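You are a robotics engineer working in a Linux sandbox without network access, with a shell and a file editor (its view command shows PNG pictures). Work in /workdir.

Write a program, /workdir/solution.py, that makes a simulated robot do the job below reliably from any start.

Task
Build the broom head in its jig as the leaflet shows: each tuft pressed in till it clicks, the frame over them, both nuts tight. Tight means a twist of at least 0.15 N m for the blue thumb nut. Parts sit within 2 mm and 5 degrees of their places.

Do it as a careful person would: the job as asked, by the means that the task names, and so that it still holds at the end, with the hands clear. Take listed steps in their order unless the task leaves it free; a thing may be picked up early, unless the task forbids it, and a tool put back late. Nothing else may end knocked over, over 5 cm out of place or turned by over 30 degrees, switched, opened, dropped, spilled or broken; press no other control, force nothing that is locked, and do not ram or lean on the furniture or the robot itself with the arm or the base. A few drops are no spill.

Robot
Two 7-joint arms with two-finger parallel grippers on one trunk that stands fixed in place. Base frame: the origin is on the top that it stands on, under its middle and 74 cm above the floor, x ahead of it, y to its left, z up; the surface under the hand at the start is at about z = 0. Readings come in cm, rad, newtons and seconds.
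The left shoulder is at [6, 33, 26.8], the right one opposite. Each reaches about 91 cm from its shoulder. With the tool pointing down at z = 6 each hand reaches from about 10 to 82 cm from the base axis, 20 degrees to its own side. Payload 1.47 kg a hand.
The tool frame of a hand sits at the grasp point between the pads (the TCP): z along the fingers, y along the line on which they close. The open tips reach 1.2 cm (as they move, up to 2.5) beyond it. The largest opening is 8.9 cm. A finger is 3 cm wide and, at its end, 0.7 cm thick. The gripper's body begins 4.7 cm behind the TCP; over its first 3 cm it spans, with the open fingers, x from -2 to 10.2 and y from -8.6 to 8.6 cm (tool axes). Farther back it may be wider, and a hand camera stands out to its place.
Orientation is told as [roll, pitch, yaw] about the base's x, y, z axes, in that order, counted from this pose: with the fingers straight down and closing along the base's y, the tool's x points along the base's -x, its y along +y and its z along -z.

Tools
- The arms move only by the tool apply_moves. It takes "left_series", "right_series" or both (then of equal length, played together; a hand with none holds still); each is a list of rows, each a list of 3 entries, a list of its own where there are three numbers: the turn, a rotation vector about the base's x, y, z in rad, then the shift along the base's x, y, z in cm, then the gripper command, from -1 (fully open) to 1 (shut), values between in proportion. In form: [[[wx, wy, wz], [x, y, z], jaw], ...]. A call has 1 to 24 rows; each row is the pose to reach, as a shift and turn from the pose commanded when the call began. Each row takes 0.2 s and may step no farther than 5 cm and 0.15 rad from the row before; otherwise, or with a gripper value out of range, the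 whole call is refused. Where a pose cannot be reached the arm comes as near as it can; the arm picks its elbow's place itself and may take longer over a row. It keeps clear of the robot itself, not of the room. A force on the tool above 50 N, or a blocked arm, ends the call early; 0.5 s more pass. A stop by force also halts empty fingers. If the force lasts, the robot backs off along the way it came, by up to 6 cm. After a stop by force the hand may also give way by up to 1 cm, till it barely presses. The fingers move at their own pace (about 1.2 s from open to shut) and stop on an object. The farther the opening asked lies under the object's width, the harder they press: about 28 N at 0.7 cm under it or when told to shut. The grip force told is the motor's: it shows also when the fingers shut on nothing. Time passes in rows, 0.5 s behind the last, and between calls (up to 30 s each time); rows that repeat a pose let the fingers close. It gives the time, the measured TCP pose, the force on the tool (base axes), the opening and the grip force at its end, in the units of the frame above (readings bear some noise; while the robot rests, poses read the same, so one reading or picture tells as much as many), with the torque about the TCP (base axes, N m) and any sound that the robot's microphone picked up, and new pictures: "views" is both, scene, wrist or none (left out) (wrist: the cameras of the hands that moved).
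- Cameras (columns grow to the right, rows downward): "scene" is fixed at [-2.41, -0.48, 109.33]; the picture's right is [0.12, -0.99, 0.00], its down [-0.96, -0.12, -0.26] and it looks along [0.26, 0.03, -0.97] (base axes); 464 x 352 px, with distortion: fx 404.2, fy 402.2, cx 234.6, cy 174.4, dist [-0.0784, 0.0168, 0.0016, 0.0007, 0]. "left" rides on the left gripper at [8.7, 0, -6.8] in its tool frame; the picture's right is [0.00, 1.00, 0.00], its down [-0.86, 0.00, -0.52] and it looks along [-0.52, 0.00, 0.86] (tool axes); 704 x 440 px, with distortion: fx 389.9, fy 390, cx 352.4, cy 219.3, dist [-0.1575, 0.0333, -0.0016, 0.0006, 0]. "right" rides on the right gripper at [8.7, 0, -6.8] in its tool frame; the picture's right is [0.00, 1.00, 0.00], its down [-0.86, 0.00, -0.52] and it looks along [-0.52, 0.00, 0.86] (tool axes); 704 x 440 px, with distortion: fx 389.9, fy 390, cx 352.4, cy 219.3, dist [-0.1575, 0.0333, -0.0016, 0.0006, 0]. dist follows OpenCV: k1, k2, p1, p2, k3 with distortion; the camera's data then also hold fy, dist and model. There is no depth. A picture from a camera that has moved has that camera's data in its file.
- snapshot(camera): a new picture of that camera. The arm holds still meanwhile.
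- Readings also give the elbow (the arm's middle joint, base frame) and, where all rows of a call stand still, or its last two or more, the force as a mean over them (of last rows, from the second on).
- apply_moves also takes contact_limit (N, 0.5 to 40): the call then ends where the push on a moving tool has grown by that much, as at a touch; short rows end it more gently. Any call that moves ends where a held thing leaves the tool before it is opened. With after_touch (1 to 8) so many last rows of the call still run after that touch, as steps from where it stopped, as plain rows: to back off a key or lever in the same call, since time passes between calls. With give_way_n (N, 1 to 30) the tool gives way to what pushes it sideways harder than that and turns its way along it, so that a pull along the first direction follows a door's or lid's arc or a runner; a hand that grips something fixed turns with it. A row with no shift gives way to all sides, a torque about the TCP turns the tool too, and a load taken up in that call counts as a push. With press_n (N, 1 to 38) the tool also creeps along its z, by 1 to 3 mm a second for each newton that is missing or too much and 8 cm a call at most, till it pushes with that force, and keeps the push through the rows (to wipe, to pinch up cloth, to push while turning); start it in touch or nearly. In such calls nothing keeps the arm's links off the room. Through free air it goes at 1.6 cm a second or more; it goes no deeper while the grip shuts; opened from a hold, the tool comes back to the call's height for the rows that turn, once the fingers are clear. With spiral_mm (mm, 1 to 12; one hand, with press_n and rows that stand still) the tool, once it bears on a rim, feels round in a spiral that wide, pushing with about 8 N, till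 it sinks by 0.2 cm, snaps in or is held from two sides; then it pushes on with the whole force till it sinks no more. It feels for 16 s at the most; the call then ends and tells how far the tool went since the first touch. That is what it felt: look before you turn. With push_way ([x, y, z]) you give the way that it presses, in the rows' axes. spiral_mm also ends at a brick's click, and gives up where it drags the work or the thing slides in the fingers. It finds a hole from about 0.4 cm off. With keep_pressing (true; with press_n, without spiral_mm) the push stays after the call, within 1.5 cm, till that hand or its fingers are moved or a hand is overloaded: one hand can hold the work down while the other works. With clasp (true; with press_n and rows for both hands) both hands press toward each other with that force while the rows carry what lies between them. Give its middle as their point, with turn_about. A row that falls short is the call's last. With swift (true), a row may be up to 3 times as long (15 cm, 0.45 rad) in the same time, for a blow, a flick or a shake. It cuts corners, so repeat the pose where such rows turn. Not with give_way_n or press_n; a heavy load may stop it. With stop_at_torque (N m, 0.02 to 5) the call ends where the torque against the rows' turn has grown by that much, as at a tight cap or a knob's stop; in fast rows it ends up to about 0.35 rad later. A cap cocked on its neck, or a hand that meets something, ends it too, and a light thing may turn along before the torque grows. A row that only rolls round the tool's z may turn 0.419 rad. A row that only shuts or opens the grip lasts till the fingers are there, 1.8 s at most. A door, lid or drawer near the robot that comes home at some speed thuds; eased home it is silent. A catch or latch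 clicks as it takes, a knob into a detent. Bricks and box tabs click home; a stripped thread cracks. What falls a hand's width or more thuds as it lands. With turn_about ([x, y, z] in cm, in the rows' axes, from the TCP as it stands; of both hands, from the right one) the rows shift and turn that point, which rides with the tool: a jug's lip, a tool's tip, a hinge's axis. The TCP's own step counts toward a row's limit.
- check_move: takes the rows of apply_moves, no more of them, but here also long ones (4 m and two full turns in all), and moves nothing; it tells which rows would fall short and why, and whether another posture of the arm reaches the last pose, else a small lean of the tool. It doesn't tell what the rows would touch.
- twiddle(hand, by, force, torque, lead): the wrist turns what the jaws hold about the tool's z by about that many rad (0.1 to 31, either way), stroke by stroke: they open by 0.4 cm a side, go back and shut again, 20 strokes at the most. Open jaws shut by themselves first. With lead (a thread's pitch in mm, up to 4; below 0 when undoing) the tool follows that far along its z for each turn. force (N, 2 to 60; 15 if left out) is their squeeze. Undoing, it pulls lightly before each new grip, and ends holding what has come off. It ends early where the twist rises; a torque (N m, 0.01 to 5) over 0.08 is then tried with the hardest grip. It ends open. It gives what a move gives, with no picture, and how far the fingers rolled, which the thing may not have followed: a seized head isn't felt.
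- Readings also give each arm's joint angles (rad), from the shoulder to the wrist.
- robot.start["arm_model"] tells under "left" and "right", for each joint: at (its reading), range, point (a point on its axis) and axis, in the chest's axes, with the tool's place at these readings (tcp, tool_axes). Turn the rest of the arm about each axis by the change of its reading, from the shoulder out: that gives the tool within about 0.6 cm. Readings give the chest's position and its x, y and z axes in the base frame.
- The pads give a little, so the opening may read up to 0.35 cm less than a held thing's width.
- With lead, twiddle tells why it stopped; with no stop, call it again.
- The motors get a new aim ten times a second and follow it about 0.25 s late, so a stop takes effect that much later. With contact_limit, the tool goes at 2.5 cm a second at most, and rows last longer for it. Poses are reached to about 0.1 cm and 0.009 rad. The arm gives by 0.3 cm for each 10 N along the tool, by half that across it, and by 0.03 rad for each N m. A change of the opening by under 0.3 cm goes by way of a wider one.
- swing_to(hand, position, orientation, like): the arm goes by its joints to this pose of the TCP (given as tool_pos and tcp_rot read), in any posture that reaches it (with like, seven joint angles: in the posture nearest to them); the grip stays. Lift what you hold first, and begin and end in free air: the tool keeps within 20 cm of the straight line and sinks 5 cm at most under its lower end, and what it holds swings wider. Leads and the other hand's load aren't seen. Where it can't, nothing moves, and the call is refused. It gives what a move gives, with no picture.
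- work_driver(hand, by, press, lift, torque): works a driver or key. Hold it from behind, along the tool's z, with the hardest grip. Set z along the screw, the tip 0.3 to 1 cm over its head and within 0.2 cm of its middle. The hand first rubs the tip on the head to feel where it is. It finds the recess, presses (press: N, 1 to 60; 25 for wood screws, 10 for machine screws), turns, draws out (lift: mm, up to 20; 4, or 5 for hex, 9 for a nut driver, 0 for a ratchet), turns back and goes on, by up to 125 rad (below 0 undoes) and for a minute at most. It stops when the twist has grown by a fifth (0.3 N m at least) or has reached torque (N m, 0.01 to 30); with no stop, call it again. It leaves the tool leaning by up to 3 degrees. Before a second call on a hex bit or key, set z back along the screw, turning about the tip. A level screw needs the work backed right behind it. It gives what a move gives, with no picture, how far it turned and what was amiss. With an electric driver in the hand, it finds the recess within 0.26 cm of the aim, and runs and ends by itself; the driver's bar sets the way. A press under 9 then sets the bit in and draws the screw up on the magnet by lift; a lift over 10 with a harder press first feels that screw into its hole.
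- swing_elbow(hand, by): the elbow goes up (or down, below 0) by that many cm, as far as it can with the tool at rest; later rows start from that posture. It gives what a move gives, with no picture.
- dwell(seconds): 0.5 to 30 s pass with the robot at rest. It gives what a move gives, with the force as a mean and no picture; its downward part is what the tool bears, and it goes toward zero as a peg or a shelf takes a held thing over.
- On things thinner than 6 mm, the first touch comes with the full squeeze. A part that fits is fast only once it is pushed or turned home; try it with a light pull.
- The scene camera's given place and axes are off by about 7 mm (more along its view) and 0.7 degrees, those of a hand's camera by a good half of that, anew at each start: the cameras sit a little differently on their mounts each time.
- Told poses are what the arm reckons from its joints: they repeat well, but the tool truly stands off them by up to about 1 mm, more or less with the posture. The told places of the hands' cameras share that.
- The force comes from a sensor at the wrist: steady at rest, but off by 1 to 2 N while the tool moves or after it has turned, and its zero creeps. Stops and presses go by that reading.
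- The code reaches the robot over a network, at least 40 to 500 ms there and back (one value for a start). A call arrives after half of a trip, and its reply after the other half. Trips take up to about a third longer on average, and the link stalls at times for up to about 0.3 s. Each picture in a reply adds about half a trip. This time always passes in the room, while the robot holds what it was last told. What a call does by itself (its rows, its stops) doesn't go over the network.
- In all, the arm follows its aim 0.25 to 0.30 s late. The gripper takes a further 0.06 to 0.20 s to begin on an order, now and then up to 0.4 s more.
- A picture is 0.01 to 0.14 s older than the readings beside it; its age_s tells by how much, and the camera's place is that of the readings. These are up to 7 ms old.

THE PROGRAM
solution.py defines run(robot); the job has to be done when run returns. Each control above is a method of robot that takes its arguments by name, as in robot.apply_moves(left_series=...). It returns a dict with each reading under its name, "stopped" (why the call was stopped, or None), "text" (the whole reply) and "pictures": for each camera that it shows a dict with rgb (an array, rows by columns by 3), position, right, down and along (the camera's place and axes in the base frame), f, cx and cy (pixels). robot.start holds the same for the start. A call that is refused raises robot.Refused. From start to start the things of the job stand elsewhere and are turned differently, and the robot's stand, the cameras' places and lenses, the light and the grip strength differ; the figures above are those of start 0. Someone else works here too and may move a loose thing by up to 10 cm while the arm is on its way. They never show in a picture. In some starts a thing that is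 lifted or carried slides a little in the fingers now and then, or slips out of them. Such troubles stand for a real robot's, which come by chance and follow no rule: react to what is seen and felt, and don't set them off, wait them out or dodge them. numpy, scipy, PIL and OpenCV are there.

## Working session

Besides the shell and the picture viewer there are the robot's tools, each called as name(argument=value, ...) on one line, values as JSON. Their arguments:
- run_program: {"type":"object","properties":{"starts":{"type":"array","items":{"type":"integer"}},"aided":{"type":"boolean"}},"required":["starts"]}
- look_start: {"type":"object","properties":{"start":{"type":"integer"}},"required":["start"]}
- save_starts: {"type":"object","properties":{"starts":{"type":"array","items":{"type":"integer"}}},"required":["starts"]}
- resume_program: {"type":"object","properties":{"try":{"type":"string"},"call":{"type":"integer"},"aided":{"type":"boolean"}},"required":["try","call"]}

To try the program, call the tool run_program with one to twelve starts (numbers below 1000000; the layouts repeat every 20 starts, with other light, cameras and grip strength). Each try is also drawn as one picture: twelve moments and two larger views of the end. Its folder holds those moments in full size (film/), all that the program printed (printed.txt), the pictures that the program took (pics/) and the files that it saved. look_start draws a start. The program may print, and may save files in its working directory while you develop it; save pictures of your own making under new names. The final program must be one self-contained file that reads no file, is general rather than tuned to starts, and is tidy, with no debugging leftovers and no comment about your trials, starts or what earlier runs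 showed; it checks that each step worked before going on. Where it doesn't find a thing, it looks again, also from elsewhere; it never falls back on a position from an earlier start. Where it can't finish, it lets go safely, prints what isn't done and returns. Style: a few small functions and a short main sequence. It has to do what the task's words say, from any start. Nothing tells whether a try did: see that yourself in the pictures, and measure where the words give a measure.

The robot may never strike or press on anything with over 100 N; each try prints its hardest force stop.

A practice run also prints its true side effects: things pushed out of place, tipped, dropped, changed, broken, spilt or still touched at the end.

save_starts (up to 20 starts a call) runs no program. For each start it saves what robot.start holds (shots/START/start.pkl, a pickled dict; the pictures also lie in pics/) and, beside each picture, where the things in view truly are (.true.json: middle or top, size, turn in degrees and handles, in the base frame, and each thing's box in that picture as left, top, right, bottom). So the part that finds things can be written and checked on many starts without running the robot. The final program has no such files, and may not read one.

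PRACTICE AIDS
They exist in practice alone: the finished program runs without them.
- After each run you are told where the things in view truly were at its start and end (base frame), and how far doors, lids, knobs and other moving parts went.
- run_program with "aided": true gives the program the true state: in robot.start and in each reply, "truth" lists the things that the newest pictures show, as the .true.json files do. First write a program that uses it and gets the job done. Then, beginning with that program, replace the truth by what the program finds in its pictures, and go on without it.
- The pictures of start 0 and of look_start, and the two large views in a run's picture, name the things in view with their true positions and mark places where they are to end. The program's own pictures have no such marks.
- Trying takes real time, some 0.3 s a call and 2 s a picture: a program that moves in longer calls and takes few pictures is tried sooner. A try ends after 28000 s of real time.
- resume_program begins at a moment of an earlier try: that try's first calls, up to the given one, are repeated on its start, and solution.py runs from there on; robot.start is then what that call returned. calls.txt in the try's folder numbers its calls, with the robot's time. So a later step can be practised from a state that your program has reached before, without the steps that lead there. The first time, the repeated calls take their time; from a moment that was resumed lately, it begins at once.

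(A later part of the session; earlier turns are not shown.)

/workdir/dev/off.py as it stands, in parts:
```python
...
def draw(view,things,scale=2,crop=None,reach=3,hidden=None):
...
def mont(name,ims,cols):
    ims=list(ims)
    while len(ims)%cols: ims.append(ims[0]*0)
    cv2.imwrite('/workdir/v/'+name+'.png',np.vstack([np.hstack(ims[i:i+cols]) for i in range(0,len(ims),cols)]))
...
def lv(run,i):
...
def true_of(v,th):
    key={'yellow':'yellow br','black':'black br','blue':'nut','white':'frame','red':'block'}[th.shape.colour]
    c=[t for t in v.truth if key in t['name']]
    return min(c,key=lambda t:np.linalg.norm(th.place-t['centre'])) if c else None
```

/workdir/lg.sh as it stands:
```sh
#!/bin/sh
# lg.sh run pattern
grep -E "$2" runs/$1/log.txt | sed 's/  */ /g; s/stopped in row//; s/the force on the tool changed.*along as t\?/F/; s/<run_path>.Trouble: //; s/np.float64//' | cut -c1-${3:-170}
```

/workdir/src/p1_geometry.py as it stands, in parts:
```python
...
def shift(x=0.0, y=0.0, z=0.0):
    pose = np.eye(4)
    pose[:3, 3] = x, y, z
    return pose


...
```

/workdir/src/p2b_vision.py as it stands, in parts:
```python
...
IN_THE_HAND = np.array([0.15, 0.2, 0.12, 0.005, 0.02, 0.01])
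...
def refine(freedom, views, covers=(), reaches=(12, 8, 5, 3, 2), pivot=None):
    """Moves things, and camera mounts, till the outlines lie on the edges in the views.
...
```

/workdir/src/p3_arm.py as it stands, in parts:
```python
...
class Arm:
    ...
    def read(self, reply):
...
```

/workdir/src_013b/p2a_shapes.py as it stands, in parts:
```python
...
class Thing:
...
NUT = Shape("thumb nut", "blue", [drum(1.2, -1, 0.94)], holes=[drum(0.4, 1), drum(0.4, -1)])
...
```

```bash
cd /workdir && ./lg.sh 014_start53 "." 120 | sed -n '/^1233/,/^1262/p' | grep -E "touch|stroke"; cat > dev/t17.py <<'EOF'
exec(open('/workdir/dev/off.py').read())
ims=[]
for a in sys.argv[1:]:
    r,i=a.split(':'); v=lv(r,int(i)); t=true_of(v,v.part)
    p=Thing(NUT,shift(*t['centre'])); q=refine({p:IN_THE_HAND},[v],(),(8,5,3,2),pivot=v.tool); print(a,'%.2f'%q,p.place-t['centre'])
    ims.append(draw(v,[p],2,330))
mont('a',ims,3)
EOF
python3 dev/t17.py 014_start40:98 014_start40:100 014_start45:136 014_start45:137 014_start54:304 014_start54:309 014_start57:149 014_start57:151 014_start53:167
```

```text
1247 2276 touch (1.15, 4) z 12.49>11.35 xy [ 0.01 -0.04] F [-0.1 -0.5 0.3] err [-0.02 -0.1 -0.05] tilt 176/0 dyaw 25
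1247 2276 stroke tw 0.00 F [-0.1 -0.5 0.3] w 2.59 j7 -0.47 err [-0.06 -0.1 -0.9 ] tilt 176/0 dyaw 25
1251 2283 stroke tw 0.00 F [-1.3 1.9 3.7] w 2.59 j7 -1.18 err [ 0.04 -0. 0. ] tilt 180/0 dyaw 27
1255 2291 stroke tw -0.01 F [-1.1 1.8 3.6] w 2.59 j7 -1.18 err [-0.16 -0.1 0. ] tilt 180/0 dyaw 28
1259 2298 stroke tw 0.00 F [-0.5 1. 3. ] w 2.59 j7 -1.18 err [ 0.04 -0. 0. ] tilt 180/0 dyaw 29
1263 2306 stroke tw 0.00 F [-1.7 1.7 3.1] w 2.56 j7 -1.17 err [-0.16 -0.1 0. ] tilt 180/0 dyaw 29
1267 2314 stroke tw 0.00 F [-1.4 1.6 1.9] w 2.56 j7 -1.18 err [ 0.04 -0. 0. ] tilt 180/0 dyaw 34
1271 2321 stroke tw -0.01 F [-1. 1.3 3.4] w 2.56 j7 -1.18 err [-0.06 -0.1 0. ] tilt 180/0 dyaw 34
1275 2329 stroke tw -0.01 F [-0.5 1.9 2.9] w 2.52 j7 -1.17 err [ 0.04 -0. 0. ] tilt 180/0 dyaw 35
1279 2337 stroke tw 0.01 F [-2.5 1.6 3.7] w 2.52 j7 -1.18 err [ 0.04 -0. 0. ] tilt 180/0 dyaw 36
1283 2344 stroke tw 0.01 F [-1.6 1.4 2.9] w 2.52 j7 -1.17 err [-0.06 -0. 0. ] tilt 180/0 dyaw 37
1287 2352 stroke tw 0.01 F [-2.3 1.2 3.2] w 2.52 j7 -1.18 err [-0.06 -0. 0. ] tilt 180/0 dyaw 37
1291 2360 stroke tw 0.01 F [-1.3 1.5 3.4] w 2.52 j7 -1.17 err [ 0.04 -0. 0. ] tilt 180/0 dyaw 37
1295 2367 stroke tw 0.00 F [-0.8 1. 2.6] w 2.48 j7 -1.18 err [-0.06 -0.1 0. ] tilt 180/0 dyaw 39
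1299 2375 stroke tw 0.00 F [-1.2 1.1 3.3] w 2.48 j7 -1.18 err [-0.16 -0.1 0. ] tilt 180/0 dyaw 39
1303 2383 stroke tw 0.01 F [-1.2 1.3 3.1] w 2.48 j7 -1.17 err [-0.06 -0. 0. ] tilt 180/0 dyaw 40
1307 2391 stroke tw 0.02 F [-1.6 2.5 3.7] w 2.44 j7 -1.18 err [-0.16 -0. 0. ] tilt 180/0 dyaw 41
1311 2399 stroke tw 0.01 F [-1.5 2.4 3.5] w 2.4 j7 -1.17 err [-0.06 -0. 0. ] tilt 180/0 dyaw 44
1315 2406 stroke tw 0.01 F [-0.3 1.3 2.9] w 2.4 j7 -1.18 err [ 0.04 -0. 0. ] tilt 180/0 dyaw 45
1319 2414 stroke tw 0.01 F [-1.6 2.4 3.3] w 2.4 j7 -1.17 err [-0.06 -0. 0. ] tilt 180/0 dyaw 45
1323 2422 stroke tw 0.00 F [-1.6 2.6 3.7] w 2.4 j7 -1.18 err [-0.06 -0. 0. ] tilt 180/0 dyaw 45
1327 2429 stroke tw -0.01 F [-1.3 0.9 3.5] w 2.4 j7 -1.17 err [-0.06 -0. 0. ] tilt 180/0 dyaw 45
1331 2437 stroke tw 0.00 F [-1.2 1.5 2.9] w 2.4 j7 -1.18 err [-0.06 -0. 0. ] tilt 180/0 dyaw 45
1335 2444 stroke tw 0.01 F [-2.2 1.8 3.1] w 2.4 j7 -1.18 err [-0.06 -0. 0. ] tilt 180/0 dyaw 45
1339 2452 stroke tw 0.02 F [-1.7 1.4 3.6] w 2.4 j7 -1.17 err [-0.06 -0. 0. ] tilt 180/0 dyaw 45
1343 2460 stroke tw 0.01 F [-1.2 2.1 3.2] w 2.4 j7 -1.18 err [ 0.04 -0. 0. ] tilt 180/0 dyaw 45
1347 2468 stroke tw 0.01 F [-1.1 1.7 3.4] w 2.4 j7 -1.17 err [-0.06 -0.1 0. ] tilt 180/0 dyaw -44
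1351 2476 stroke tw 0.01 F [-1.1 2. 3.4] w 2.4 j7 -1.17 err [-0.06 -0.1 0. ] tilt 180/0 dyaw 45
1355 2483 stroke tw 0.00 F [-2.2 1.1 3.9] w 2.4 j7 -1.18 err [-0.06 -0.1 0. ] tilt 180/0 dyaw -44
1359 2491 stroke tw 0.01 F [-1.4 2. 3.3] w 2.4 j7 -1.18 err [ 0.04 -0. 0. ] tilt 180/0 dyaw 45
1363 2499 stroke tw 0.01 F [-1.1 1.8 3.7] w 2.4 j7 -1.18 err [-0.06 -0. 0. ] tilt 180/0 dyaw 45
1367 2506 stroke tw 0.00 F [-1.5 2. 3.7] w 2.4 j7 -1.18 err [-0.06 -0.1 0. ] tilt 180/0 dyaw 45
1371 2514 stroke tw -0.01 F [-0.9 1.6 2.8] w 2.4 j7 -1.18 err [0.04 0.1 0. ] tilt 180/0 dyaw 45
1375 2522 stroke tw -0.01 F [-1.5 1.6 3. ] w 2.4 j7 -1.18 err [-0.06 -0. 0. ] tilt 180/0 dyaw 45
1379 2529 stroke tw -0.01 F [-1. 0.9 3.6] w 2.4 j7 -1.17 err [-0.06 -0. 0. ] tilt 180/0 dyaw 45
1383 2537 stroke tw 0.01 F [-0.9 1.9 3.7] w 2.4 j7 -1.18 err [-0.16 -0. 0. ] tilt 180/0 dyaw 45
1387 2545 stroke tw 0.00 F [-0.5 1.8 0.9] w 2.4 j7 -1.17 err [-0.06 -0. 0. ] tilt 180/0 dyaw 45
1391 2552 stroke tw 0.01 F [-0.5 1.2 3.7] w 2.4 j7 -1.20 err [-0.06 -0. 0. ] tilt 180/0 dyaw 45
1395 2560 stroke tw -0.01 F [-1.4 1.8 3.2] w 2.4 j7 -1.17 err [-0.06 -0. 0. ] tilt 180/0 dyaw 45
1399 2568 stroke tw 0.02 F [-1.8 0.7 3.3] w 2.4 j7 -1.18 err [-0.06 -0. 0. ] tilt 180/0 dyaw -44
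1403 2575 stroke tw 0.01 F [-1.5 1.9 2.4] w 2.4 j7 -1.18 err [ 0.04 -0. 0. ] tilt 180/0 dyaw 45
1487 2713 stroke tw 0.00 F [0. 0. 0.] w 2.52 j7 1.70 err [ 0.01 -0. 0. ] tilt 180/0 dyaw 22
1491 2720 stroke tw -0.01 F [ 0.8 -0.9 4.9] w 2.4 j7 2.59 err [ 0.01 -0. 0. ] tilt 180/0 dyaw 22
1495 2728 stroke tw 0.01 F [ 1. -0.8 4.8] w 2.4 j7 2.57 err [0.01 0.1 0. ] tilt 180/0 dyaw 22
1499 2735 stroke tw 0.01 F [ 0.3 -0.5 5.1] w 2.4 j7 2.57 err [0.01 0.1 0. ] tilt 180/0 dyaw 22
1503 2743 stroke tw 0.00 F [ 1.1 -0.4 5.2] w 2.4 j7 2.58 err [ 0.01 -0. 0. ] tilt 180/0 dyaw 23
1507 2751 stroke tw 0.02 F [0. 0.2 4.9] w 2.4 j7 2.59 err [-0.09 -0. 0. ] tilt 180/0 dyaw 22
1511 2758 stroke tw 0.00 F [ 1.4 -0.3 4.6] w 2.44 j7 2.58 err [-0.09 -0. 0. ] tilt 180/0 dyaw 24
1515 2767 stroke tw -0.01 F [ 0.6 -1.2 5.1] w 2.4 j7 2.57 err [-0.09 -0. 0. ] tilt 180/0 dyaw 23
1519 2775 stroke tw 0.01 F [ 0. -0.7 5.1] w 2.4 j7 2.57 err [-0.09 -0. 0. ] tilt 180/0 dyaw 23
1523 2782 stroke tw 0.01 F [0.3 0.7 5.2] w 2.44 j7 2.58 err [ 0.01 -0. 0. ] tilt 180/0 dyaw 24
1527 2790 stroke tw 0.00 F [0.7 0.8 5.1] w 2.4 j7 2.60 err [0.01 0.1 0. ] tilt 180/0 dyaw 23
1531 2798 stroke tw 0.01 F [1.6 0.6 4.6] w 2.4 j7 2.57 err [0.01 0.1 0. ] tilt 180/0 dyaw 23
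1535 2806 stroke tw -0.02 F [0.6 0. 3.9] w 2.4 j7 2.57 err [-0.09 -0. 0. ] tilt 180/0 dyaw 22
1539 2813 stroke tw 0.02 F [0.4 0. 5. ] w 2.4 j7 2.58 err [-0.09 0.1 0. ] tilt 180/0 dyaw 23
1543 2820 stroke tw -0.01 F [3.3 1. 3.6] w 2.44 j7 2.58 err [0.01 0.1 0. ] tilt 180/0 dyaw 24
1547 2829 stroke tw 0.00 F [1. 0.5 2.3] w 2.4 j7 2.56 err [0.01 0.1 0. ] tilt 180/0 dyaw 22
1551 2837 stroke tw -0.01 F [1.2 0.1 2.4] w 2.4 j7 2.57 err [0.01 0.1 0. ] tilt 180/0 dyaw 23
1555 2845 stroke tw 0.01 F [-0.2 0. 5.5] w 2.4 j7 2.58 err [-0.09 -0. 0. ] tilt 180/0 dyaw 23
1559 2853 stroke tw 0.00 F [1.9 0. 4.2] w 2.4 j7 2.56 err [0.01 0.1 0. ] tilt 180/0 dyaw 23
1563 2861 stroke tw -0.01 F [0.7 0.2 1.9] w 2.4 j7 2.57 err [0.01 0.1 0. ] tilt 180/0 dyaw 22
1567 2869 stroke tw 0.00 F [1.7 0.1 3.8] w 2.4 j7 2.57 err [-0.09 -0. 0. ] tilt 180/0 dyaw 22
1571 2876 stroke tw 0.01 F [ 0.5 -0.7 4.7] w 2.4 j7 2.58 err [-0.09 0.1 0. ] tilt 180/0 dyaw 23
1575 2885 stroke tw 0.00 F [ 0.1 -0.7 4.9] w 2.4 j7 2.58 err [-0.09 0.1 0. ] tilt 180/0 dyaw 23
1579 2893 stroke tw 0.01 F [-0.4 0. 5.5] w 2.44 j7 2.58 err [0.01 0.1 0. ] tilt 180/0 dyaw 24
1583 2902 stroke tw 0.00 F [1.8 0.6 4.2] w 2.4 j7 2.58 err [0.01 0.1 0. ] tilt 180/0 dyaw 23
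1587 2910 stroke tw 0.00 F [ 1.1 -0.4 1.9] w 2.4 j7 2.56 err [0.01 0.1 0. ] tilt 180/0 dyaw 23
1591 2918 stroke tw 0.00 F [1.8 0.5 4.2] w 2.4 j7 2.58 err [0.01 0.1 0. ] tilt 180/0 dyaw 23
1595 2926 stroke tw -0.01 F [ 1.4 -0.1 4.5] w 2.4 j7 2.58 err [-0.09 -0. 0. ] tilt 180/0 dyaw 23
1599 2934 stroke tw -0.01 F [-0.4 -0.4 5.4] w 2.4 j7 2.57 err [-0.09 -0. 0. ] tilt 180/0 dyaw 22
1603 2941 stroke tw 0.00 F [ 1.2 -0.3 2.2] w 2.4 j7 2.57 err [0.01 0.1 0. ] tilt 180/0 dyaw 22
1607 2949 stroke tw 0.01 F [ 0.5 -0.7 5. ] w 2.4 j7 2.57 err [ 0.01 -0. 0. ] tilt 180/0 dyaw 23
1611 2956 stroke tw 0.01 F [0.9 0. 1.8] w 2.4 j7 2.58 err [ 0.01 -0. 0. ] tilt 180/0 dyaw 23
1615 2964 stroke tw 0.00 F [ 1.1 -0.2 2.1] w 2.4 j7 2.58 err [0.01 0.1 0. ] tilt 180/0 dyaw 23
1619 2972 stroke tw 0.00 F [ 0.7 -0.1 1.9] w 2.4 j7 2.57 err [-0.09 0.1 0. ] tilt 180/0 dyaw 22
1623 2979 stroke tw 0.00 F [1. 0. 2.2] w 2.4 j7 2.57 err [0.01 0.1 0. ] tilt 180/0 dyaw 23
1627 2987 stroke tw 0.00 F [ 0.9 -0.3 1.9] w 2.4 j7 2.57 err [0.01 0.1 0. ] tilt 180/0 dyaw 23
1631 2995 stroke tw 0.00 F [0.5 0.4 4.6] w 2.4 j7 2.59 err [-0.09 0.1 0. ] tilt 180/0 dyaw 23
1635 3002 stroke tw 0.00 F [ 1.4 -0.1 3.9] w 2.4 j7 2.57 err [0.01 0.1 0. ] tilt 180/0 dyaw 22
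1639 3010 stroke tw 0.00 F [0.8 0.7 4.2] w 2.4 j7 2.57 err [ 0.01 -0. 0. ] tilt 179/0 dyaw 23
1643 3017 stroke tw 0.01 F [-0.6 0.2 5. ] w 2.4 j7 2.57 err [-0.09 -0. 0. ] tilt 180/0 dyaw 22
1722 3156 stroke tw 0.00 F [-0.5 0.1 0.1] w 2.52 j7 1.99 err [-0.08 0.06 0. ] tilt 180/0 dyaw -22
1726 3164 stroke tw 0.01 F [0.5 0.4 5. ] w 2.44 j7 2.59 err [-0.08 0.06 0. ] tilt 180/0 dyaw -21
1730 3172 stroke tw 0.01 F [0.1 0.3 4.8] w 2.4 j7 2.59 err [0.02 0.06 0. ] tilt 180/0 dyaw -22
1734 3179 stroke tw 0.03 F [-1.2 2.6 4.8] w 2.4 j7 2.59 err [-0.08 0.06 0. ] tilt 180/0 dyaw -23
1738 3187 stroke tw 0.01 F [0.2 0.1 5.3] w 2.44 j7 2.58 err [-0.08 0.06 0. ] tilt 180/0 dyaw -21
1742 3196 stroke tw 0.01 F [0.3 0.4 4.6] w 2.4 j7 2.59 err [-0.08 0.06 0. ] tilt 179/0 dyaw -22
1746 3203 stroke tw 0.00 F [ 0.9 -0.5 2.4] w 2.4 j7 2.58 err [0.02 0.06 0. ] tilt 180/0 dyaw -23
1750 3212 stroke tw 0.00 F [2.2 0.5 4.2] w 2.4 j7 2.58 err [0.02 0.06 0. ] tilt 180/0 dyaw -22
1754 3219 stroke tw -0.01 F [1.5 0.7 4.2] w 2.4 j7 2.57 err [0.02 0.06 0. ] tilt 180/0 dyaw -23
1758 3227 stroke tw 0.01 F [1. 0.3 5. ] w 2.4 j7 2.60 err [0.02 0.06 0. ] tilt 180/0 dyaw -22
1762 3234 stroke tw 0.00 F [0.8 0.3 1.9] w 2.4 j7 2.58 err [0.02 0.06 0. ] tilt 180/0 dyaw -24
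1766 3242 stroke tw 0.01 F [-1.4 2.2 4.4] w 2.4 j7 2.59 err [-0.08 0.06 0. ] tilt 180/0 dyaw -22
1770 3250 stroke tw 0.02 F [ 0.2 -0.4 4.7] w 2.4 j7 2.58 err [-0.08 0.06 0. ] tilt 180/0 dyaw -22
1774 3258 stroke tw 0.00 F [1.3 0. 2.2] w 2.4 j7 2.58 err [0.02 0.06 0. ] tilt 180/0 dyaw -23
1778 3266 stroke tw 0.02 F [ 0.5 -0.3 4.9] w 2.4 j7 2.58 err [0.02 0.06 0. ] tilt 180/0 dyaw -22
1782 3274 stroke tw 0.02 F [-0.3 1.3 5.9] w 2.4 j7 2.58 err [0.02 0.06 0. ] tilt 180/0 dyaw -22
1786 3282 stroke tw 0.00 F [1.4 0.3 1.9] w 2.4 j7 2.59 err [0.02 0.06 0. ] tilt 180/0 dyaw -21
1790 3290 stroke tw 0.01 F [-0.2 -0.6 4.9] w 2.4 j7 2.59 err [0.02 0.06 0. ] tilt 180/0 dyaw -23
1794 3298 stroke tw 0.02 F [-0.1 -0.2 4.9] w 2.4 j7 2.58 err [-0.08 0.06 0. ] tilt 180/0 dyaw -23
1798 3306 stroke tw -0.01 F [ 0.6 -0.7 5. ] w 2.4 j7 2.58 err [0.02 0.06 0. ] tilt 180/0 dyaw -22
1802 3313 stroke tw 0.01 F [1.4 0.9 4.4] w 2.4 j7 2.57 err [0.02 0.06 0. ] tilt 180/0 dyaw -22
1806 3321 stroke tw 0.01 F [ 0.6 -0.1 2. ] w 2.4 j7 2.57 err [0.02 0.06 0. ] tilt 180/0 dyaw -22
1810 3329 stroke tw 0.01 F [-0.3 -0.2 5.1] w 2.4 j7 2.58 err [-0.08 0.06 0. ] tilt 180/0 dyaw -22
1814 3336 stroke tw 0.00 F [1.1 0.3 4.4] w 2.4 j7 2.59 err [0.02 0.06 0. ] tilt 180/0 dyaw -22
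1818 3344 stroke tw 0.00 F [2.1 0.5 4.1] w 2.4 j7 2.57 err [0.02 0.16 0. ] tilt 180/0 dyaw -22
1822 3352 stroke tw 0.01 F [0.7 0.2 4.7] w 2.4 j7 2.59 err [-0.08 0.06 0. ] tilt 180/0 dyaw -21
1826 3359 stroke tw 0.02 F [0.2 0.3 5.1] w 2.44 j7 2.58 err [-0.08 0.06 0. ] tilt 180/0 dyaw -21
1830 3367 stroke tw 0.01 F [ 1.1 -0.2 2. ] w 2.4 j7 2.57 err [-0.08 0.06 0. ] tilt 180/0 dyaw -22
1834 3375 stroke tw 0.00 F [1.2 0. 2.5] w 2.4 j7 2.58 err [0.02 0.16 0. ] tilt 180/0 dyaw -22
1838 3383 stroke tw 0.00 F [ 0.8 -0.1 2.4] w 2.4 j7 2.59 err [0.02 0.16 0. ] tilt 180/0 dyaw -22
1842 3391 stroke tw 0.01 F [ 0.4 -0.3 5. ] w 2.4 j7 2.57 err [-0.08 0.06 0. ] tilt 180/0 dyaw -22
1846 3398 stroke tw -0.01 F [2. 0.8 4.4] w 2.4 j7 2.58 err [0.02 0.16 0. ] tilt 180/0 dyaw -22
1850 3406 stroke tw 0.01 F [ 0.7 -0.3 2.3] w 2.4 j7 2.59 err [0.02 0.16 0. ] tilt 180/0 dyaw -23
1854 3414 stroke tw 0.00 F [2. 0.4 4.2] w 2.4 j7 2.58 err [0.02 0.06 0. ] tilt 180/0 dyaw -22
1858 3422 stroke tw 0.01 F [ 0.9 -0.6 5.3] w 2.4 j7 2.57 err [0.02 0.16 0. ] tilt 180/0 dyaw -22
1862 3430 stroke tw 0.01 F [ 1.1 -0.6 4.8] w 2.4 j7 2.58 err [0.02 0.16 0. ] tilt 180/0 dyaw -22
1866 3437 stroke tw 0.02 F [ 0.2 -0.2 5.2] w 2.4 j7 2.59 err [-0.08 0.06 0. ] tilt 180/0 dyaw -22
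1870 3444 stroke tw 0.00 F [-0.5 -0.6 4.5] w 2.4 j7 2.59 err [0.02 0.16 0. ] tilt 180/0 dyaw -22
1874 3452 stroke tw 0.00 F [ 0.3 -0.5 4.3] w 2.4 j7 2.57 err [-0.08 0.06 0. ] tilt 180/0 dyaw -21
1878 3460 stroke tw -0.01 F [0.4 0.2 4.6] w 2.4 j7 2.57 err [-0.08 0.06 0. ] tilt 180/0 dyaw -23
1964 3619 stroke tw 0.00 F [ 0.2 -0.1 -0.3] w 2.52 j7 1.72 err [-0.04 -0.01 0. ] tilt 180/0 dyaw -44
1968 3626 stroke tw 0.00 F [-0.3 -0.3 4.9] w 2.4 j7 2.60 err [-0.04 0.09 0. ] tilt 180/0 dyaw -44
1972 3634 stroke tw 0.01 F [-1.4 -1.3 6. ] w 2.4 j7 2.58 err [-0.14 -0.01 0. ] tilt 180/0 dyaw -43
1976 3642 stroke tw 0.03 F [-3.8 1.1 6.7] w 2.44 j7 2.55 err [-0.14 -0.01 0. ] tilt 180/0 dyaw -44
1980 3651 stroke tw 0.03 F [-3.4 1.6 5.6] w 2.4 j7 2.55 err [-0.14 -0.01 0. ] tilt 180/0 dyaw -44
1984 3659 stroke tw 0.04 F [-3.3 0.2 5.9] w 2.4 j7 2.54 err [-0.24 -0.01 0. ] tilt 180/0 dyaw 44
1988 3668 stroke tw 0.00 F [-0.8 0.6 4.6] w 2.4 j7 2.54 err [-0.24 -0.01 0. ] tilt 180/0 dyaw -44
1992 3675 stroke tw 0.01 F [2.3 2.5 4.7] w 2.4 j7 2.54 err [-0.14 0.09 0. ] tilt 180/0 dyaw -44
1996 3683 stroke tw -0.01 F [3. 1.7 4.3] w 2.4 j7 2.54 err [-0.04 0.09 0. ] tilt 180/0 dyaw -44
2000 3691 stroke tw 0.01 F [1.2 1. 4.5] w 2.4 j7 2.54 err [-0.14 0.09 0. ] tilt 180/0 dyaw -44
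2004 3699 stroke tw 0.00 F [1.1 0. 2.1] w 2.4 j7 2.54 err [-0.04 0.09 0. ] tilt 180/0 dyaw -44
2008 3707 stroke tw 0.00 F [ 0.4 -0.1 2.3] w 2.4 j7 2.53 err [-0.14 0.09 0. ] tilt 180/0 dyaw 45
2012 3715 stroke tw 0.00 F [ 1. -0.4 4.6] w 2.4 j7 2.55 err [-0.14 0.09 0. ] tilt 180/0 dyaw -44
2016 3722 stroke tw 0.01 F [0. 0.2 5. ] w 2.4 j7 2.54 err [-0.14 0.09 0. ] tilt 180/0 dyaw -44
2020 3730 stroke tw 0.01 F [2. 0.8 4.8] w 2.4 j7 2.54 err [-0.04 0.09 0. ] tilt 180/0 dyaw -44
2024 3738 stroke tw 0.01 F [1.3 0.2 2.2] w 2.4 j7 2.54 err [-0.04 0.09 0. ] tilt 180/0 dyaw -44
2028 3745 stroke tw 0.01 F [ 1.2 -0.4 5.3] w 2.4 j7 2.55 err [-0.04 0.09 0. ] tilt 180/0 dyaw -44
2032 3753 stroke tw 0.02 F [-0.1 0.9 5. ] w 2.4 j7 2.54 err [-0.14 0.09 0. ] tilt 180/0 dyaw -44
2036 3761 stroke tw 0.02 F [ 0.9 -0.7 4.9] w 2.4 j7 2.54 err [-0.04 0.09 0. ] tilt 180/0 dyaw -44
2040 3768 stroke tw 0.00 F [2.2 1.3 4.3] w 2.4 j7 2.52 err [-0.04 0.09 0. ] tilt 180/0 dyaw -44
2044 3776 stroke tw 0.00 F [0.9 0.2 1.8] w 2.4 j7 2.54 err [-0.14 0.09 0. ] tilt 180/0 dyaw -44
2048 3784 stroke tw 0.00 F [1.6 0.2 4.8] w 2.4 j7 2.53 err [-0.14 0.09 0. ] tilt 180/0 dyaw -44
2052 3792 stroke tw -0.01 F [0.4 0. 4.8] w 2.4 j7 2.55 err [-0.14 0.09 0. ] tilt 180/0 dyaw -43
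2056 3800 stroke tw 0.00 F [0.7 0. 2.1] w 2.4 j7 2.54 err [-0.04 0.09 0. ] tilt 180/0 dyaw -44
2060 3807 stroke tw -0.02 F [ 0.5 -0.1 4.2] w 2.4 j7 2.55 err [-0.14 0.09 0. ] tilt 180/0 dyaw 45
2064 3815 stroke tw 0.02 F [0.1 0.3 5.1] w 2.4 j7 2.53 err [-0.14 0.09 0. ] tilt 180/0 dyaw -44
2068 3822 stroke tw -0.01 F [ 1. -0.2 2. ] w 2.4 j7 2.54 err [-0.04 0.09 0. ] tilt 180/0 dyaw -44
2072 3830 stroke tw 0.00 F [ 2.1 -0.2 3.8] w 2.4 j7 2.55 err [-0.14 0.09 0. ] tilt 180/0 dyaw -44
2076 3838 stroke tw -0.01 F [ 1.1 -0.2 4.1] w 2.4 j7 2.53 err [-0.14 0.09 0. ] tilt 180/0 dyaw -44
2080 3846 stroke tw 0.01 F [ 0.7 -0.4 4.7] w 2.4 j7 2.55 err [-0.14 0.09 0. ] tilt 180/0 dyaw -44
2084 3854 stroke tw 0.02 F [0.5 0.1 5.3] w 2.4 j7 2.55 err [-0.14 0.09 0. ] tilt 180/0 dyaw -44
2088 3861 stroke tw 0.00 F [2.4 0.2 2.5] w 2.4 j7 2.54 err [0.06 0.09 0. ] tilt 180/0 dyaw -44
2092 3868 stroke tw 0.02 F [-0.2 0.2 4. ] w 2.4 j7 2.54 err [-0.14 0.09 0. ] tilt 180/0 dyaw -44
2096 3876 stroke tw 0.01 F [ 0.7 -0.3 4.6] w 2.44 j7 2.55 err [-0.14 0.09 0. ] tilt 180/0 dyaw -43
2100 3884 stroke tw 0.01 F [1.2 0.4 2. ] w 2.4 j7 2.54 err [-0.04 0.09 0. ] tilt 180/0 dyaw -44
< truncated lines 157-249 >
...[-4.3 0.8 6.5] w 2.4 j7 2.53 err [-0.19 0.03 0. ] tilt 179/0 dyaw -22
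2714 5025 stroke tw 0.03 F [-4.1 2.1 6.1] w 2.4 j7 2.52 err [-0.19 0.03 0. ] tilt 179/0 dyaw -22
2718 5034 stroke tw 0.02 F [-4.1 1.2 6.7] w 2.4 j7 2.52 err [-0.19 0.03 0. ] tilt 180/0 dyaw -22
2722 5042 stroke tw 0.03 F [-4.1 1.1 6.2] w 2.4 j7 2.52 err [-0.19 0.03 0. ] tilt 180/0 dyaw -22
2726 5050 stroke tw 0.00 F [-2.6 1.8 3.6] w 2.4 j7 2.50 err [-0.19 0.03 0. ] tilt 180/0 dyaw -22
2730 5058 stroke tw 0.02 F [-1.6 2.1 4.8] w 2.4 j7 2.51 err [-0.19 0.03 0. ] tilt 180/0 dyaw -22
2734 5067 stroke tw 0.01 F [0. 0.1 5. ] w 2.4 j7 2.50 err [-0.19 0.03 0. ] tilt 180/0 dyaw -24
2738 5074 stroke tw 0.01 F [1.2 0. 1.7] w 2.4 j7 2.49 err [-0.09 0.03 0. ] tilt 180/0 dyaw -22
2742 5082 stroke tw 0.02 F [0.8 0.5 5.3] w 2.4 j7 2.50 err [-0.19 0.03 0. ] tilt 180/0 dyaw -22
2746 5090 stroke tw -0.01 F [0.6 0.4 1.9] w 2.44 j7 2.49 err [-0.19 0.03 0. ] tilt 179/0 dyaw -25
2750 5097 stroke tw 0.01 F [0.6 0.4 4.8] w 2.4 j7 2.50 err [-0.19 0.03 0. ] tilt 180/0 dyaw -23
2754 5105 stroke tw 0.01 F [ 0.1 -0.1 4.8] w 2.4 j7 2.52 err [-0.19 0.03 0. ] tilt 180/0 dyaw -22
2758 5112 stroke tw 0.01 F [0.6 0.1 4.7] w 2.4 j7 2.51 err [-0.19 0.13 0. ] tilt 180/0 dyaw -21
2762 5120 stroke tw 0.00 F [2. 1.9 4.2] w 2.44 j7 2.50 err [-0.09 0.13 0. ] tilt 179/0 dyaw -21
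2766 5128 stroke tw 0.01 F [0.4 0.5 5.2] w 2.4 j7 2.51 err [-0.09 0.13 0. ] tilt 180/0 dyaw -22
2770 5136 stroke tw 0.00 F [-0.3 -0.2 4.6] w 2.4 j7 2.50 err [-0.19 0.03 0. ] tilt 180/0 dyaw -21
2774 5144 stroke tw 0.00 F [1.4 0.3 3. ] w 2.4 j7 2.49 err [-0.19 0.03 0. ] tilt 180/0 dyaw -22
2778 5151 stroke tw 0.02 F [0.7 0.1 4.6] w 2.4 j7 2.51 err [-0.19 0.03 0. ] tilt 180/0 dyaw -22
2782 5160 stroke tw 0.01 F [ 0. -0.1 4.3] w 2.4 j7 2.51 err [-0.19 0.13 0. ] tilt 180/0 dyaw -22
2786 5167 stroke tw -0.01 F [ 1.1 -0.1 4.2] w 2.4 j7 2.50 err [-0.09 0.13 0. ] tilt 180/0 dyaw -23
2790 5174 stroke tw 0.01 F [-0.1 0.3 4.1] w 2.4 j7 2.50 err [-0.09 0.13 0. ] tilt 180/0 dyaw -23
2794 5182 stroke tw 0.00 F [ 0.5 -0.7 4. ] w 2.4 j7 2.49 err [-0.09 0.13 0. ] tilt 180/0 dyaw -22
2798 5189 stroke tw 0.01 F [-0.5 -0.7 5.6] w 2.4 j7 2.50 err [-0.19 0.13 0. ] tilt 180/0 dyaw -22
2802 5196 stroke tw 0.00 F [0. 0.4 5.1] w 2.4 j7 2.50 err [-0.09 0.13 0. ] tilt 180/0 dyaw -22
2806 5204 stroke tw 0.00 F [0.4 0. 4.5] w 2.4 j7 2.50 err [-0.09 0.13 0. ] tilt 180/0 dyaw -22
2810 5212 stroke tw 0.00 F [ 1.4 -0.1 4.2] w 2.4 j7 2.50 err [-0.09 0.13 0. ] tilt 180/0 dyaw -23
2814 5220 stroke tw -0.01 F [ 1.3 -0.2 2.1] w 2.4 j7 2.49 err [-0.09 0.13 0. ] tilt 180/0 dyaw -23
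2818 5227 stroke tw 0.01 F [-0.1 -0.4 5.6] w 2.4 j7 2.52 err [-0.09 0.13 0. ] tilt 180/0 dyaw -21
2822 5235 stroke tw 0.00 F [ 0.8 -0.2 5.3] w 2.4 j7 2.52 err [-0.09 0.13 0. ] tilt 180/0 dyaw -21
2826 5243 stroke tw 0.01 F [1.1 0.3 2. ] w 2.4 j7 2.50 err [-0.09 0.13 0. ] tilt 179/0 dyaw -22
2830 5250 stroke tw 0.00 F [1. 0.1 5.1] w 2.4 j7 2.51 err [-0.09 0.13 0. ] tilt 180/0 dyaw -23
2834 5259 stroke tw 0.01 F [ 1.4 -0.1 2. ] w 2.4 j7 2.49 err [-0.09 0.13 0. ] tilt 180/0 dyaw -23
2920 5411 stroke tw 0.00 F [0.3 0.4 0.1] w 2.4 j7 1.82 err [-0.08 -0.03 0. ] tilt 180/0 dyaw 21
2924 5418 stroke tw 0.02 F [-0.6 0.1 5.4] w 2.4 j7 2.59 err [-0.18 -0.03 0. ] tilt 180/0 dyaw 21
2928 5426 stroke tw 0.01 F [-2.4 -1.2 6.6] w 2.4 j7 2.59 err [-0.18 -0.03 0. ] tilt 180/0 dyaw 23
2932 5434 stroke tw 0.01 F [-3.1 -0.7 6.1] w 2.4 j7 2.57 err [-0.18 -0.03 0. ] tilt 180/0 dyaw 23
2936 5442 stroke tw 0.00 F [-1.8 -1.5 3.4] w 2.4 j7 2.56 err [-0.18 -0.03 0. ] tilt 180/0 dyaw 23
2940 5450 stroke tw 0.00 F [1. 0.2 2. ] w 2.4 j7 2.56 err [-0.08 0.07 0. ] tilt 180/0 dyaw 23
2944 5458 stroke tw 0.02 F [0. 0. 5.5] w 2.4 j7 2.57 err [-0.18 0.07 0. ] tilt 180/0 dyaw 23
2948 5466 stroke tw -0.01 F [ 0.8 -0.2 2.1] w 2.4 j7 2.56 err [-0.08 0.07 0. ] tilt 180/0 dyaw 23
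2952 5473 stroke tw 0.00 F [1.1 0.2 1.9] w 2.4 j7 2.55 err [-0.18 0.07 0. ] tilt 180/0 dyaw 23
2956 5480 stroke tw -0.01 F [ 0.5 -0.2 5.1] w 2.4 j7 2.57 err [-0.18 0.07 0. ] tilt 180/0 dyaw 23
2960 5488 stroke tw 0.00 F [ 1.3 -0.1 2.2] w 2.4 j7 2.58 err [-0.08 0.07 0. ] tilt 180/0 dyaw 23
2964 5496 stroke tw 0.00 F [-0.2 -0.9 4.6] w 2.4 j7 2.57 err [-0.18 -0.03 0. ] tilt 180/0 dyaw 23
2968 5503 stroke tw -0.01 F [ 0.8 -0.6 4.9] w 2.4 j7 2.56 err [-0.08 0.07 0. ] tilt 180/0 dyaw 23
2972 5512 stroke tw 0.00 F [0.9 0. 2.2] w 2.4 j7 2.57 err [-0.08 0.07 0. ] tilt 180/0 dyaw 23
2976 5519 stroke tw 0.02 F [ 0.5 -0.3 4.9] w 2.4 j7 2.56 err [-0.18 0.07 0. ] tilt 180/0 dyaw 23
2980 5526 stroke tw 0.01 F [1.8 0.4 4.3] w 2.4 j7 2.56 err [-0.08 0.07 0. ] tilt 180/0 dyaw 22
2984 5534 stroke tw 0.00 F [-0.2 0.1 5.4] w 2.4 j7 2.57 err [-0.18 -0.03 0. ] tilt 180/0 dyaw 22
2988 5541 stroke tw 0.02 F [0.6 0. 4.6] w 2.4 j7 2.56 err [-0.18 -0.03 0. ] tilt 180/0 dyaw 24
2992 5550 stroke tw 0.00 F [ 1.1 -0.2 2. ] w 2.4 j7 2.57 err [-0.08 0.07 0. ] tilt 180/0 dyaw 23
2996 5557 stroke tw 0.02 F [ 0.1 -0.4 5.2] w 2.4 j7 2.58 err [-0.18 0.07 0. ] tilt 180/0 dyaw 23
3000 5565 stroke tw 0.01 F [0.3 0. 4.6] w 2.4 j7 2.57 err [-0.18 0.07 0. ] tilt 180/0 dyaw 23
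3004 5572 stroke tw 0.02 F [ 0. -0.3 5.3] w 2.4 j7 2.57 err [-0.08 0.07 0. ] tilt 180/0 dyaw 24
3008 5580 stroke tw 0.00 F [1.2 0. 2.2] w 2.4 j7 2.57 err [-0.08 0.07 0. ] tilt 180/0 dyaw 23
3012 5588 stroke tw 0.03 F [ 0.7 -0.8 4.9] w 2.4 j7 2.56 err [-0.18 0.07 0. ] tilt 180/0 dyaw 23
3016 5596 stroke tw 0.00 F [ 1.3 -0.1 2.4] w 2.4 j7 2.56 err [-0.08 0.07 0. ] tilt 180/0 dyaw 23
3020 5604 stroke tw 0.01 F [1.8 0.6 4.5] w 2.4 j7 2.57 err [-0.08 0.07 0. ] tilt 180/0 dyaw 23
3024 5611 stroke tw 0.03 F [ 0.1 -0.5 5.4] w 2.4 j7 2.56 err [-0.18 -0.03 0. ] tilt 180/0 dyaw 23
3028 5619 stroke tw 0.01 F [1.1 0.1 2. ] w 2.4 j7 2.57 err [-0.08 0.07 0. ] tilt 180/0 dyaw 22
3032 5626 stroke tw 0.02 F [ 0. -0.3 4.8] w 2.4 j7 2.57 err [-0.18 -0.03 0. ] tilt 180/0 dyaw 23
3036 5634 stroke tw -0.01 F [0.5 0.4 4.1] w 2.4 j7 2.56 err [-0.18 -0.03 0. ] tilt 180/0 dyaw 22
3040 5642 stroke tw 0.01 F [-0.4 -0.4 4.5] w 2.4 j7 2.58 err [-0.18 -0.03 0. ] tilt 180/0 dyaw 23
3044 5649 stroke tw 0.01 F [1.5 0.7 4.4] w 2.4 j7 2.57 err [-0.08 0.07 0. ] tilt 180/0 dyaw 22
3048 5658 stroke tw 0.00 F [ 1.6 -0.8 4.7] w 2.4 j7 2.56 err [-0.08 0.07 0. ] tilt 180/0 dyaw 22
3052 5666 stroke tw 0.01 F [-0.4 -0.3 5.1] w 2.4 j7 2.57 err [-0.18 -0.03 0. ] tilt 180/0 dyaw 22
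3056 5674 stroke tw 0.01 F [0.4 0.5 4.6] w 2.4 j7 2.57 err [-0.18 0.07 0. ] tilt 180/0 dyaw 23
3060 5681 stroke tw 0.00 F [ 1.2 -0.1 4.2] w 2.4 j7 2.58 err [-0.18 0.07 0. ] tilt 180/0 dyaw 23
3064 5689 stroke tw 0.00 F [ 1.1 -0.5 1.8] w 2.4 j7 2.55 err [-0.18 0.07 0. ] tilt 180/0 dyaw 22
3068 5696 stroke tw 0.02 F [0.5 0.3 5. ] w 2.4 j7 2.57 err [-0.18 0.07 0. ] tilt 180/0 dyaw 22
3072 5704 stroke tw 0.01 F [ 0.6 -0.1 5.2] w 2.4 j7 2.57 err [-0.18 0.07 0. ] tilt 180/0 dyaw 23
3076 5712 stroke tw -0.01 F [ 0.4 -0.1 5. ] w 2.4 j7 2.58 err [-0.08 0.07 0. ] tilt 180/0 dyaw 24
3158 5852 stroke tw 0.00 F [-0.9 -0.4 -0.2] w 2.48 j7 1.64 err [-0.16 -0.03 0. ] tilt 180/0 dyaw -4
3162 5859 stroke tw 0.02 F [-4.2 -0.9 6.2] w 2.4 j7 2.53 err [-0.16 -0.03 0. ] tilt 179/0 dyaw 1
3166 5868 stroke tw 0.04 F [-4.6 1.3 6. ] w 2.4 j7 2.52 err [-0.46 -0.03 0. ] tilt 180/0 dyaw -0
3170 5876 stroke tw 0.01 F [-2.2 1.8 3.1] w 2.4 j7 2.52 err [-0.36 0.07 0. ] tilt 180/0 dyaw -0
3174 5885 stroke tw 0.02 F [-1.1 3.1 5.7] w 2.4 j7 2.52 err [-0.36 0.07 0. ] tilt 179/0 dyaw -0
3178 5893 stroke tw -0.01 F [-0.4 3.7 5.1] w 2.4 j7 2.50 err [-0.26 0.07 0. ] tilt 180/0 dyaw 1
3182 5902 stroke tw 0.01 F [-0.8 3.1 5.7] w 2.4 j7 2.51 err [-0.26 0.07 0. ] tilt 180/0 dyaw 1
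3186 5909 stroke tw 0.02 F [-0.1 0.5 4.9] w 2.4 j7 2.50 err [-0.36 0.07 0. ] tilt 180/0 dyaw 1
3190 5917 stroke tw 0.00 F [2.4 1.6 3.9] w 2.44 j7 2.50 err [-0.16 0.17 0. ] tilt 180/0 dyaw 1
3194 5925 stroke tw 0.02 F [0.1 0. 5.1] w 2.4 j7 2.50 err [-0.26 0.17 0. ] tilt 180/0 dyaw 1
3198 5932 stroke tw 0.01 F [-0.1 0.2 5.2] w 2.4 j7 2.50 err [-0.26 0.17 0. ] tilt 180/0 dyaw 1
3202 5940 stroke tw 0.01 F [0.7 0.5 5. ] w 2.4 j7 2.50 err [-0.26 0.17 0. ] tilt 180/0 dyaw 1
3206 5948 stroke tw 0.02 F [-0.6 2.6 4.6] w 2.4 j7 2.50 err [-0.26 0.17 0. ] tilt 180/0 dyaw 1
3210 5956 stroke tw 0.01 F [1.8 0.6 4.4] w 2.4 j7 2.50 err [-0.26 0.17 0. ] tilt 180/0 dyaw 1
3214 5963 stroke tw 0.00 F [ 0.7 -0.3 2.6] w 2.4 j7 2.50 err [-0.26 0.17 0. ] tilt 180/0 dyaw 2
3218 5972 stroke tw 0.00 F [1.2 0.4 2.6] w 2.4 j7 2.50 err [-0.26 0.07 0. ] tilt 180/0 dyaw -0
3222 5979 stroke tw 0.01 F [0. 0.2 4.7] w 2.4 j7 2.50 err [-0.26 0.07 0. ] tilt 180/0 dyaw -0
3226 5988 stroke tw 0.01 F [-0.5 -0.9 6.1] w 2.4 j7 2.50 err [-0.26 0.17 0. ] tilt 180/0 dyaw 1
3230 5995 stroke tw 0.01 F [0.3 0.5 4.8] w 2.44 j7 2.51 err [-0.26 0.07 0. ] tilt 180/0 dyaw 3
3234 6002 stroke tw 0.01 F [0.3 0.1 4.9] w 2.44 j7 2.51 err [-0.26 0.17 0. ] tilt 180/0 dyaw 3
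3238 6010 stroke tw 0.01 F [0.5 0. 5.8] w 2.44 j7 2.51 err [-0.26 0.07 0. ] tilt 180/0 dyaw 3
3242 6017 stroke tw 0.02 F [0.9 0.2 6.1] w 2.4 j7 2.51 err [-0.26 0.17 0. ] tilt 179/0 dyaw 1
3246 6026 stroke tw 0.00 F [0.5 0.3 5.6] w 2.4 j7 2.50 err [-0.16 0.17 0. ] tilt 180/0 dyaw 1
3250 6033 stroke tw 0.00 F [1.3 0. 1.4] w 2.4 j7 2.49 err [-0.26 0.17 0. ] tilt 180/0 dyaw 1
3254 6041 stroke tw 0.01 F [0.3 0.1 4.7] w 2.4 j7 2.51 err [-0.26 0.07 0. ] tilt 180/0 dyaw 2
3258 6048 stroke tw 0.01 F [0.2 0.6 4.7] w 2.44 j7 2.51 err [-0.26 0.17 0. ] tilt 180/0 dyaw 2
3262 6057 stroke tw 0.01 F [ 1. -0.2 1.9] w 2.4 j7 2.51 err [-0.26 0.17 0. ] tilt 180/0 dyaw 1
3266 6064 stroke tw 0.00 F [1.8 2.2 4.4] w 2.4 j7 2.50 err [-0.16 0.17 0. ] tilt 180/0 dyaw 1
3270 6072 stroke tw 0.02 F [-0.4 0. 4.7] w 2.4 j7 2.50 err [-0.26 0.17 0. ] tilt 180/0 dyaw 1
3274 6080 stroke tw 0.01 F [0.7 1.3 5.1] w 2.4 j7 2.50 err [-0.26 0.17 0. ] tilt 180/0 dyaw 2
3278 6089 stroke tw 0.01 F [ 0.5 -0.2 4.5] w 2.4 j7 2.50 err [-0.26 0.17 0. ] tilt 180/0 dyaw 1
3282 6097 stroke tw 0.00 F [ 0.4 -0.5 4.8] w 2.4 j7 2.51 err [-0.26 0.17 0. ] tilt 179/0 dyaw 2
3286 6104 stroke tw 0.02 F [0.5 0.2 5.4] w 2.44 j7 2.50 err [-0.26 0.17 0. ] tilt 180/0 dyaw 2
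3290 6112 stroke tw 0.00 F [ 0.8 -0.2 2.2] w 2.4 j7 2.50 err [-0.26 0.17 0. ] tilt 180/0 dyaw 2
3294 6120 stroke tw 0.00 F [2.1 1. 5. ] w 2.44 j7 2.51 err [-0.16 0.17 0. ] tilt 180/0 dyaw 2
3298 6128 stroke tw 0.01 F [ 0.3 -0.1 4.7] w 2.4 j7 2.51 err [-0.26 0.17 0. ] tilt 180/0 dyaw 2
3302 6136 stroke tw 0.01 F [ 0.9 -0.4 5.3] w 2.4 j7 2.51 err [-0.26 0.17 0. ] tilt 180/0 dyaw 1
3306 6144 stroke tw 0.00 F [1.4 0.1 2.2] w 2.44 j7 2.50 err [-0.16 0.17 0. ] tilt 180/0 dyaw 3
3310 6154 stroke tw 0.02 F [-0.2 -0.3 5.2] w 2.4 j7 2.50 err [-0.26 0.17 0. ] tilt 180/0 dyaw 1
3314 6161 stroke tw 0.00 F [ 0.9 -0.5 2.3] w 2.4 j7 2.50 err [-0.16 0.17 0. ] tilt 180/0 dyaw -0
3400 6311 stroke tw 0.00 F [ 0.1 -0.2 0.2] w 2.48 j7 1.72 err [-0.01 0.06 0. ] tilt 180/0 dyaw 0
3404 6318 stroke tw -0.01 F [-0.2 -0.4 4.4] w 2.4 j7 2.53 err [-0.21 0.06 0. ] tilt 179/0 dyaw 0
3408 6326 stroke tw 0.00 F [0.4 0.3 2. ] w 2.44 j7 2.53 err [-0.11 0.06 0. ] tilt 180/0 dyaw 4
3412 6333 stroke tw 0.02 F [ 0.1 -0.1 4.9] w 2.44 j7 2.54 err [-0.11 0.06 0. ] tilt 180/0 dyaw 2
3416 6341 stroke tw 0.00 F [0.8 0.3 1.6] w 2.48 j7 2.54 err [-0.11 0.06 0. ] tilt 180/0 dyaw 6
3420 6349 stroke tw 0.01 F [-0.2 0. 5.2] w 2.52 j7 2.53 err [-0.21 -0.04 0. ] tilt 180/0 dyaw 8
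3424 6356 stroke tw 0.01 F [-2.4 1.2 3.4] w 2.56 j7 2.52 err [-0.21 0.06 0. ] tilt 179/0 dyaw 11
3428 6364 stroke tw 0.00 F [ 0.4 -0.1 4.1] w 2.56 j7 2.52 err [-0.21 0.06 0. ] tilt 180/0 dyaw 13
3432 6372 stroke tw 0.02 F [-0.1 -0.8 5.4] w 2.59 j7 2.52 err [-0.21 -0.04 0. ] tilt 180/0 dyaw 17
3436 6379 stroke tw 0.01 F [1.1 0.1 4.6] w 2.59 j7 2.51 err [-0.01 0.06 0. ] tilt 180/0 dyaw 22
3440 6386 stroke tw -0.01 F [-0.1 -0.8 4.3] w 2.59 j7 2.52 err [-0.11 0.06 0. ] tilt 180/0 dyaw 24
3444 6394 stroke tw 0.01 F [0.6 0. 5.2] w 2.59 j7 2.52 err [-0.11 0.06 0. ] tilt 180/0 dyaw 26
3448 6401 stroke tw 0.01 F [-0.2 0.1 5.1] w 2.56 j7 2.52 err [-0.11 0.06 0. ] tilt 180/0 dyaw 31
3452 6409 stroke tw 0.02 F [0.1 0.1 5.9] w 2.52 j7 2.53 err [-0.21 0.06 0. ] tilt 180/0 dyaw 36
3456 6416 stroke tw 0.01 F [-0.7 -0.7 5. ] w 2.4 j7 2.52 err [-0.21 0.06 0. ] tilt 180/0 dyaw -44
3460 6423 stroke tw 0.01 F [0.4 0.4 5.3] w 2.4 j7 2.52 err [-0.11 0.06 0. ] tilt 180/0 dyaw -45
3464 6431 stroke tw 0.01 F [0.1 0.3 4.9] w 2.4 j7 2.52 err [-0.11 0.06 0. ] tilt 180/0 dyaw -44
3468 6439 stroke tw 0.00 F [ 1. -0.4 2. ] w 2.4 j7 2.52 err [-0.11 0.06 0. ] tilt 179/0 dyaw -45
3472 6447 stroke tw 0.01 F [0.2 0.5 4.8] w 2.4 j7 2.52 err [-0.11 0.06 0. ] tilt 180/0 dyaw -43
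3476 6455 stroke tw 0.01 F [-0.8 0.2 5.9] w 2.44 j7 2.53 err [-0.11 0.06 0. ] tilt 180/0 dyaw -43
3480 6462 stroke tw -0.01 F [0.7 0.1 1.7] w 2.44 j7 2.52 err [-0.11 0.06 0. ] tilt 180/0 dyaw -42
3484 6470 stroke tw -0.01 F [-0.2 -0.3 5. ] w 2.44 j7 2.52 err [-0.11 0.06 0. ] tilt 180/0 dyaw -43
3488 6478 stroke tw 0.02 F [0.9 0.2 4.6] w 2.4 j7 2.53 err [-0.11 0.06 0. ] tilt 180/0 dyaw -45
3492 6486 stroke tw 0.02 F [ 0.8 -0.1 5.3] w 2.4 j7 2.52 err [-0.11 0.06 0. ] tilt 180/0 dyaw -44
3496 6494 stroke tw 0.02 F [-0.2 0.1 5.3] w 2.4 j7 2.52 err [-0.21 0.06 0. ] tilt 180/0 dyaw -44
3500 6502 stroke tw 0.01 F [1.2 0.6 4.8] w 2.4 j7 2.53 err [-0.01 0.06 0. ] tilt 180/0 dyaw 44
3504 6510 stroke tw 0.00 F [1.1 0.4 3.7] w 2.4 j7 2.52 err [-0.11 0.06 0. ] tilt 180/0 dyaw -44
3508 6517 stroke tw 0.01 F [0.4 0. 3. ] w 2.44 j7 2.53 err [-0.11 0.06 0. ] tilt 180/0 dyaw -43
3512 6525 stroke tw 0.01 F [-0.1 -0.9 4.5] w 2.4 j7 2.53 err [-0.11 0.06 0. ] tilt 180/0 dyaw 44
3516 6533 stroke tw 0.01 F [ 1.4 -0.2 2.4] w 2.4 j7 2.51 err [-0.11 0.06 0. ] tilt 180/0 dyaw -44
3520 6540 stroke tw 0.01 F [ 0.2 -0.7 5.7] w 2.4 j7 2.52 err [-0.11 0.06 0. ] tilt 180/0 dyaw -43
3524 6548 stroke tw 0.01 F [-0.3 0.6 5. ] w 2.44 j7 2.53 err [-0.21 0.06 0. ] tilt 180/0 dyaw -42
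3528 6556 stroke tw 0.02 F [ 0.7 -0.3 5. ] w 2.44 j7 2.53 err [-0.11 0.06 0. ] tilt 180/0 dyaw -43
3532 6564 stroke tw 0.02 F [-0.6 1.2 5. ] w 2.44 j7 2.51 err [-0.11 0.06 0. ] tilt 180/0 dyaw 43
3536 6573 stroke tw 0.01 F [0.2 0. 5.3] w 2.4 j7 2.51 err [-0.11 0.06 0. ] tilt 180/0 dyaw -44
3540 6580 stroke tw 0.01 F [0.1 0.5 4.9] w 2.4 j7 2.52 err [-0.11 0.06 0. ] tilt 180/0 dyaw -45
3544 6588 stroke tw 0.01 F [0.2 0.1 5. ] w 2.4 j7 2.51 err [-0.11 0.06 0. ] tilt 180/0 dyaw -44
3548 6596 stroke tw 0.02 F [1.4 0.7 5.3] w 2.44 j7 2.50 err [-0.11 0.06 0. ] tilt 180/0 dyaw -43
3552 6605 stroke tw 0.00 F [ 0.3 -0.5 4.9] w 2.44 j7 2.52 err [-0.21 0.06 0. ] tilt 180/0 dyaw -43
3556 6612 stroke tw 0.00 F [0.9 0.3 2.3] w 2.44 j7 2.51 err [-0.11 0.06 0. ] tilt 180/0 dyaw -43
014_start40:98 0.36 [-0.07 -0.02 -0.02]
014_start40:100 0.38 [-0.07  0.05 -0.07]
014_start45:136 0.38 [-0.04 -0.03 -0.  ]
014_start45:137 0.33 [-0.04  0.04 -0.02]
014_start54:304 0.54 [ 0.01 -0.05  0.03]
014_start54:309 0.59 [-0.02 -0.04 -0.02]
014_start57:149 0.44 [-0.01  0.06 -0.03]
014_start57:151 0.47 [-0.02  0.05 -0.04]
014_start53:167 0.39 [-0.01 -0.01 -0.02]
```

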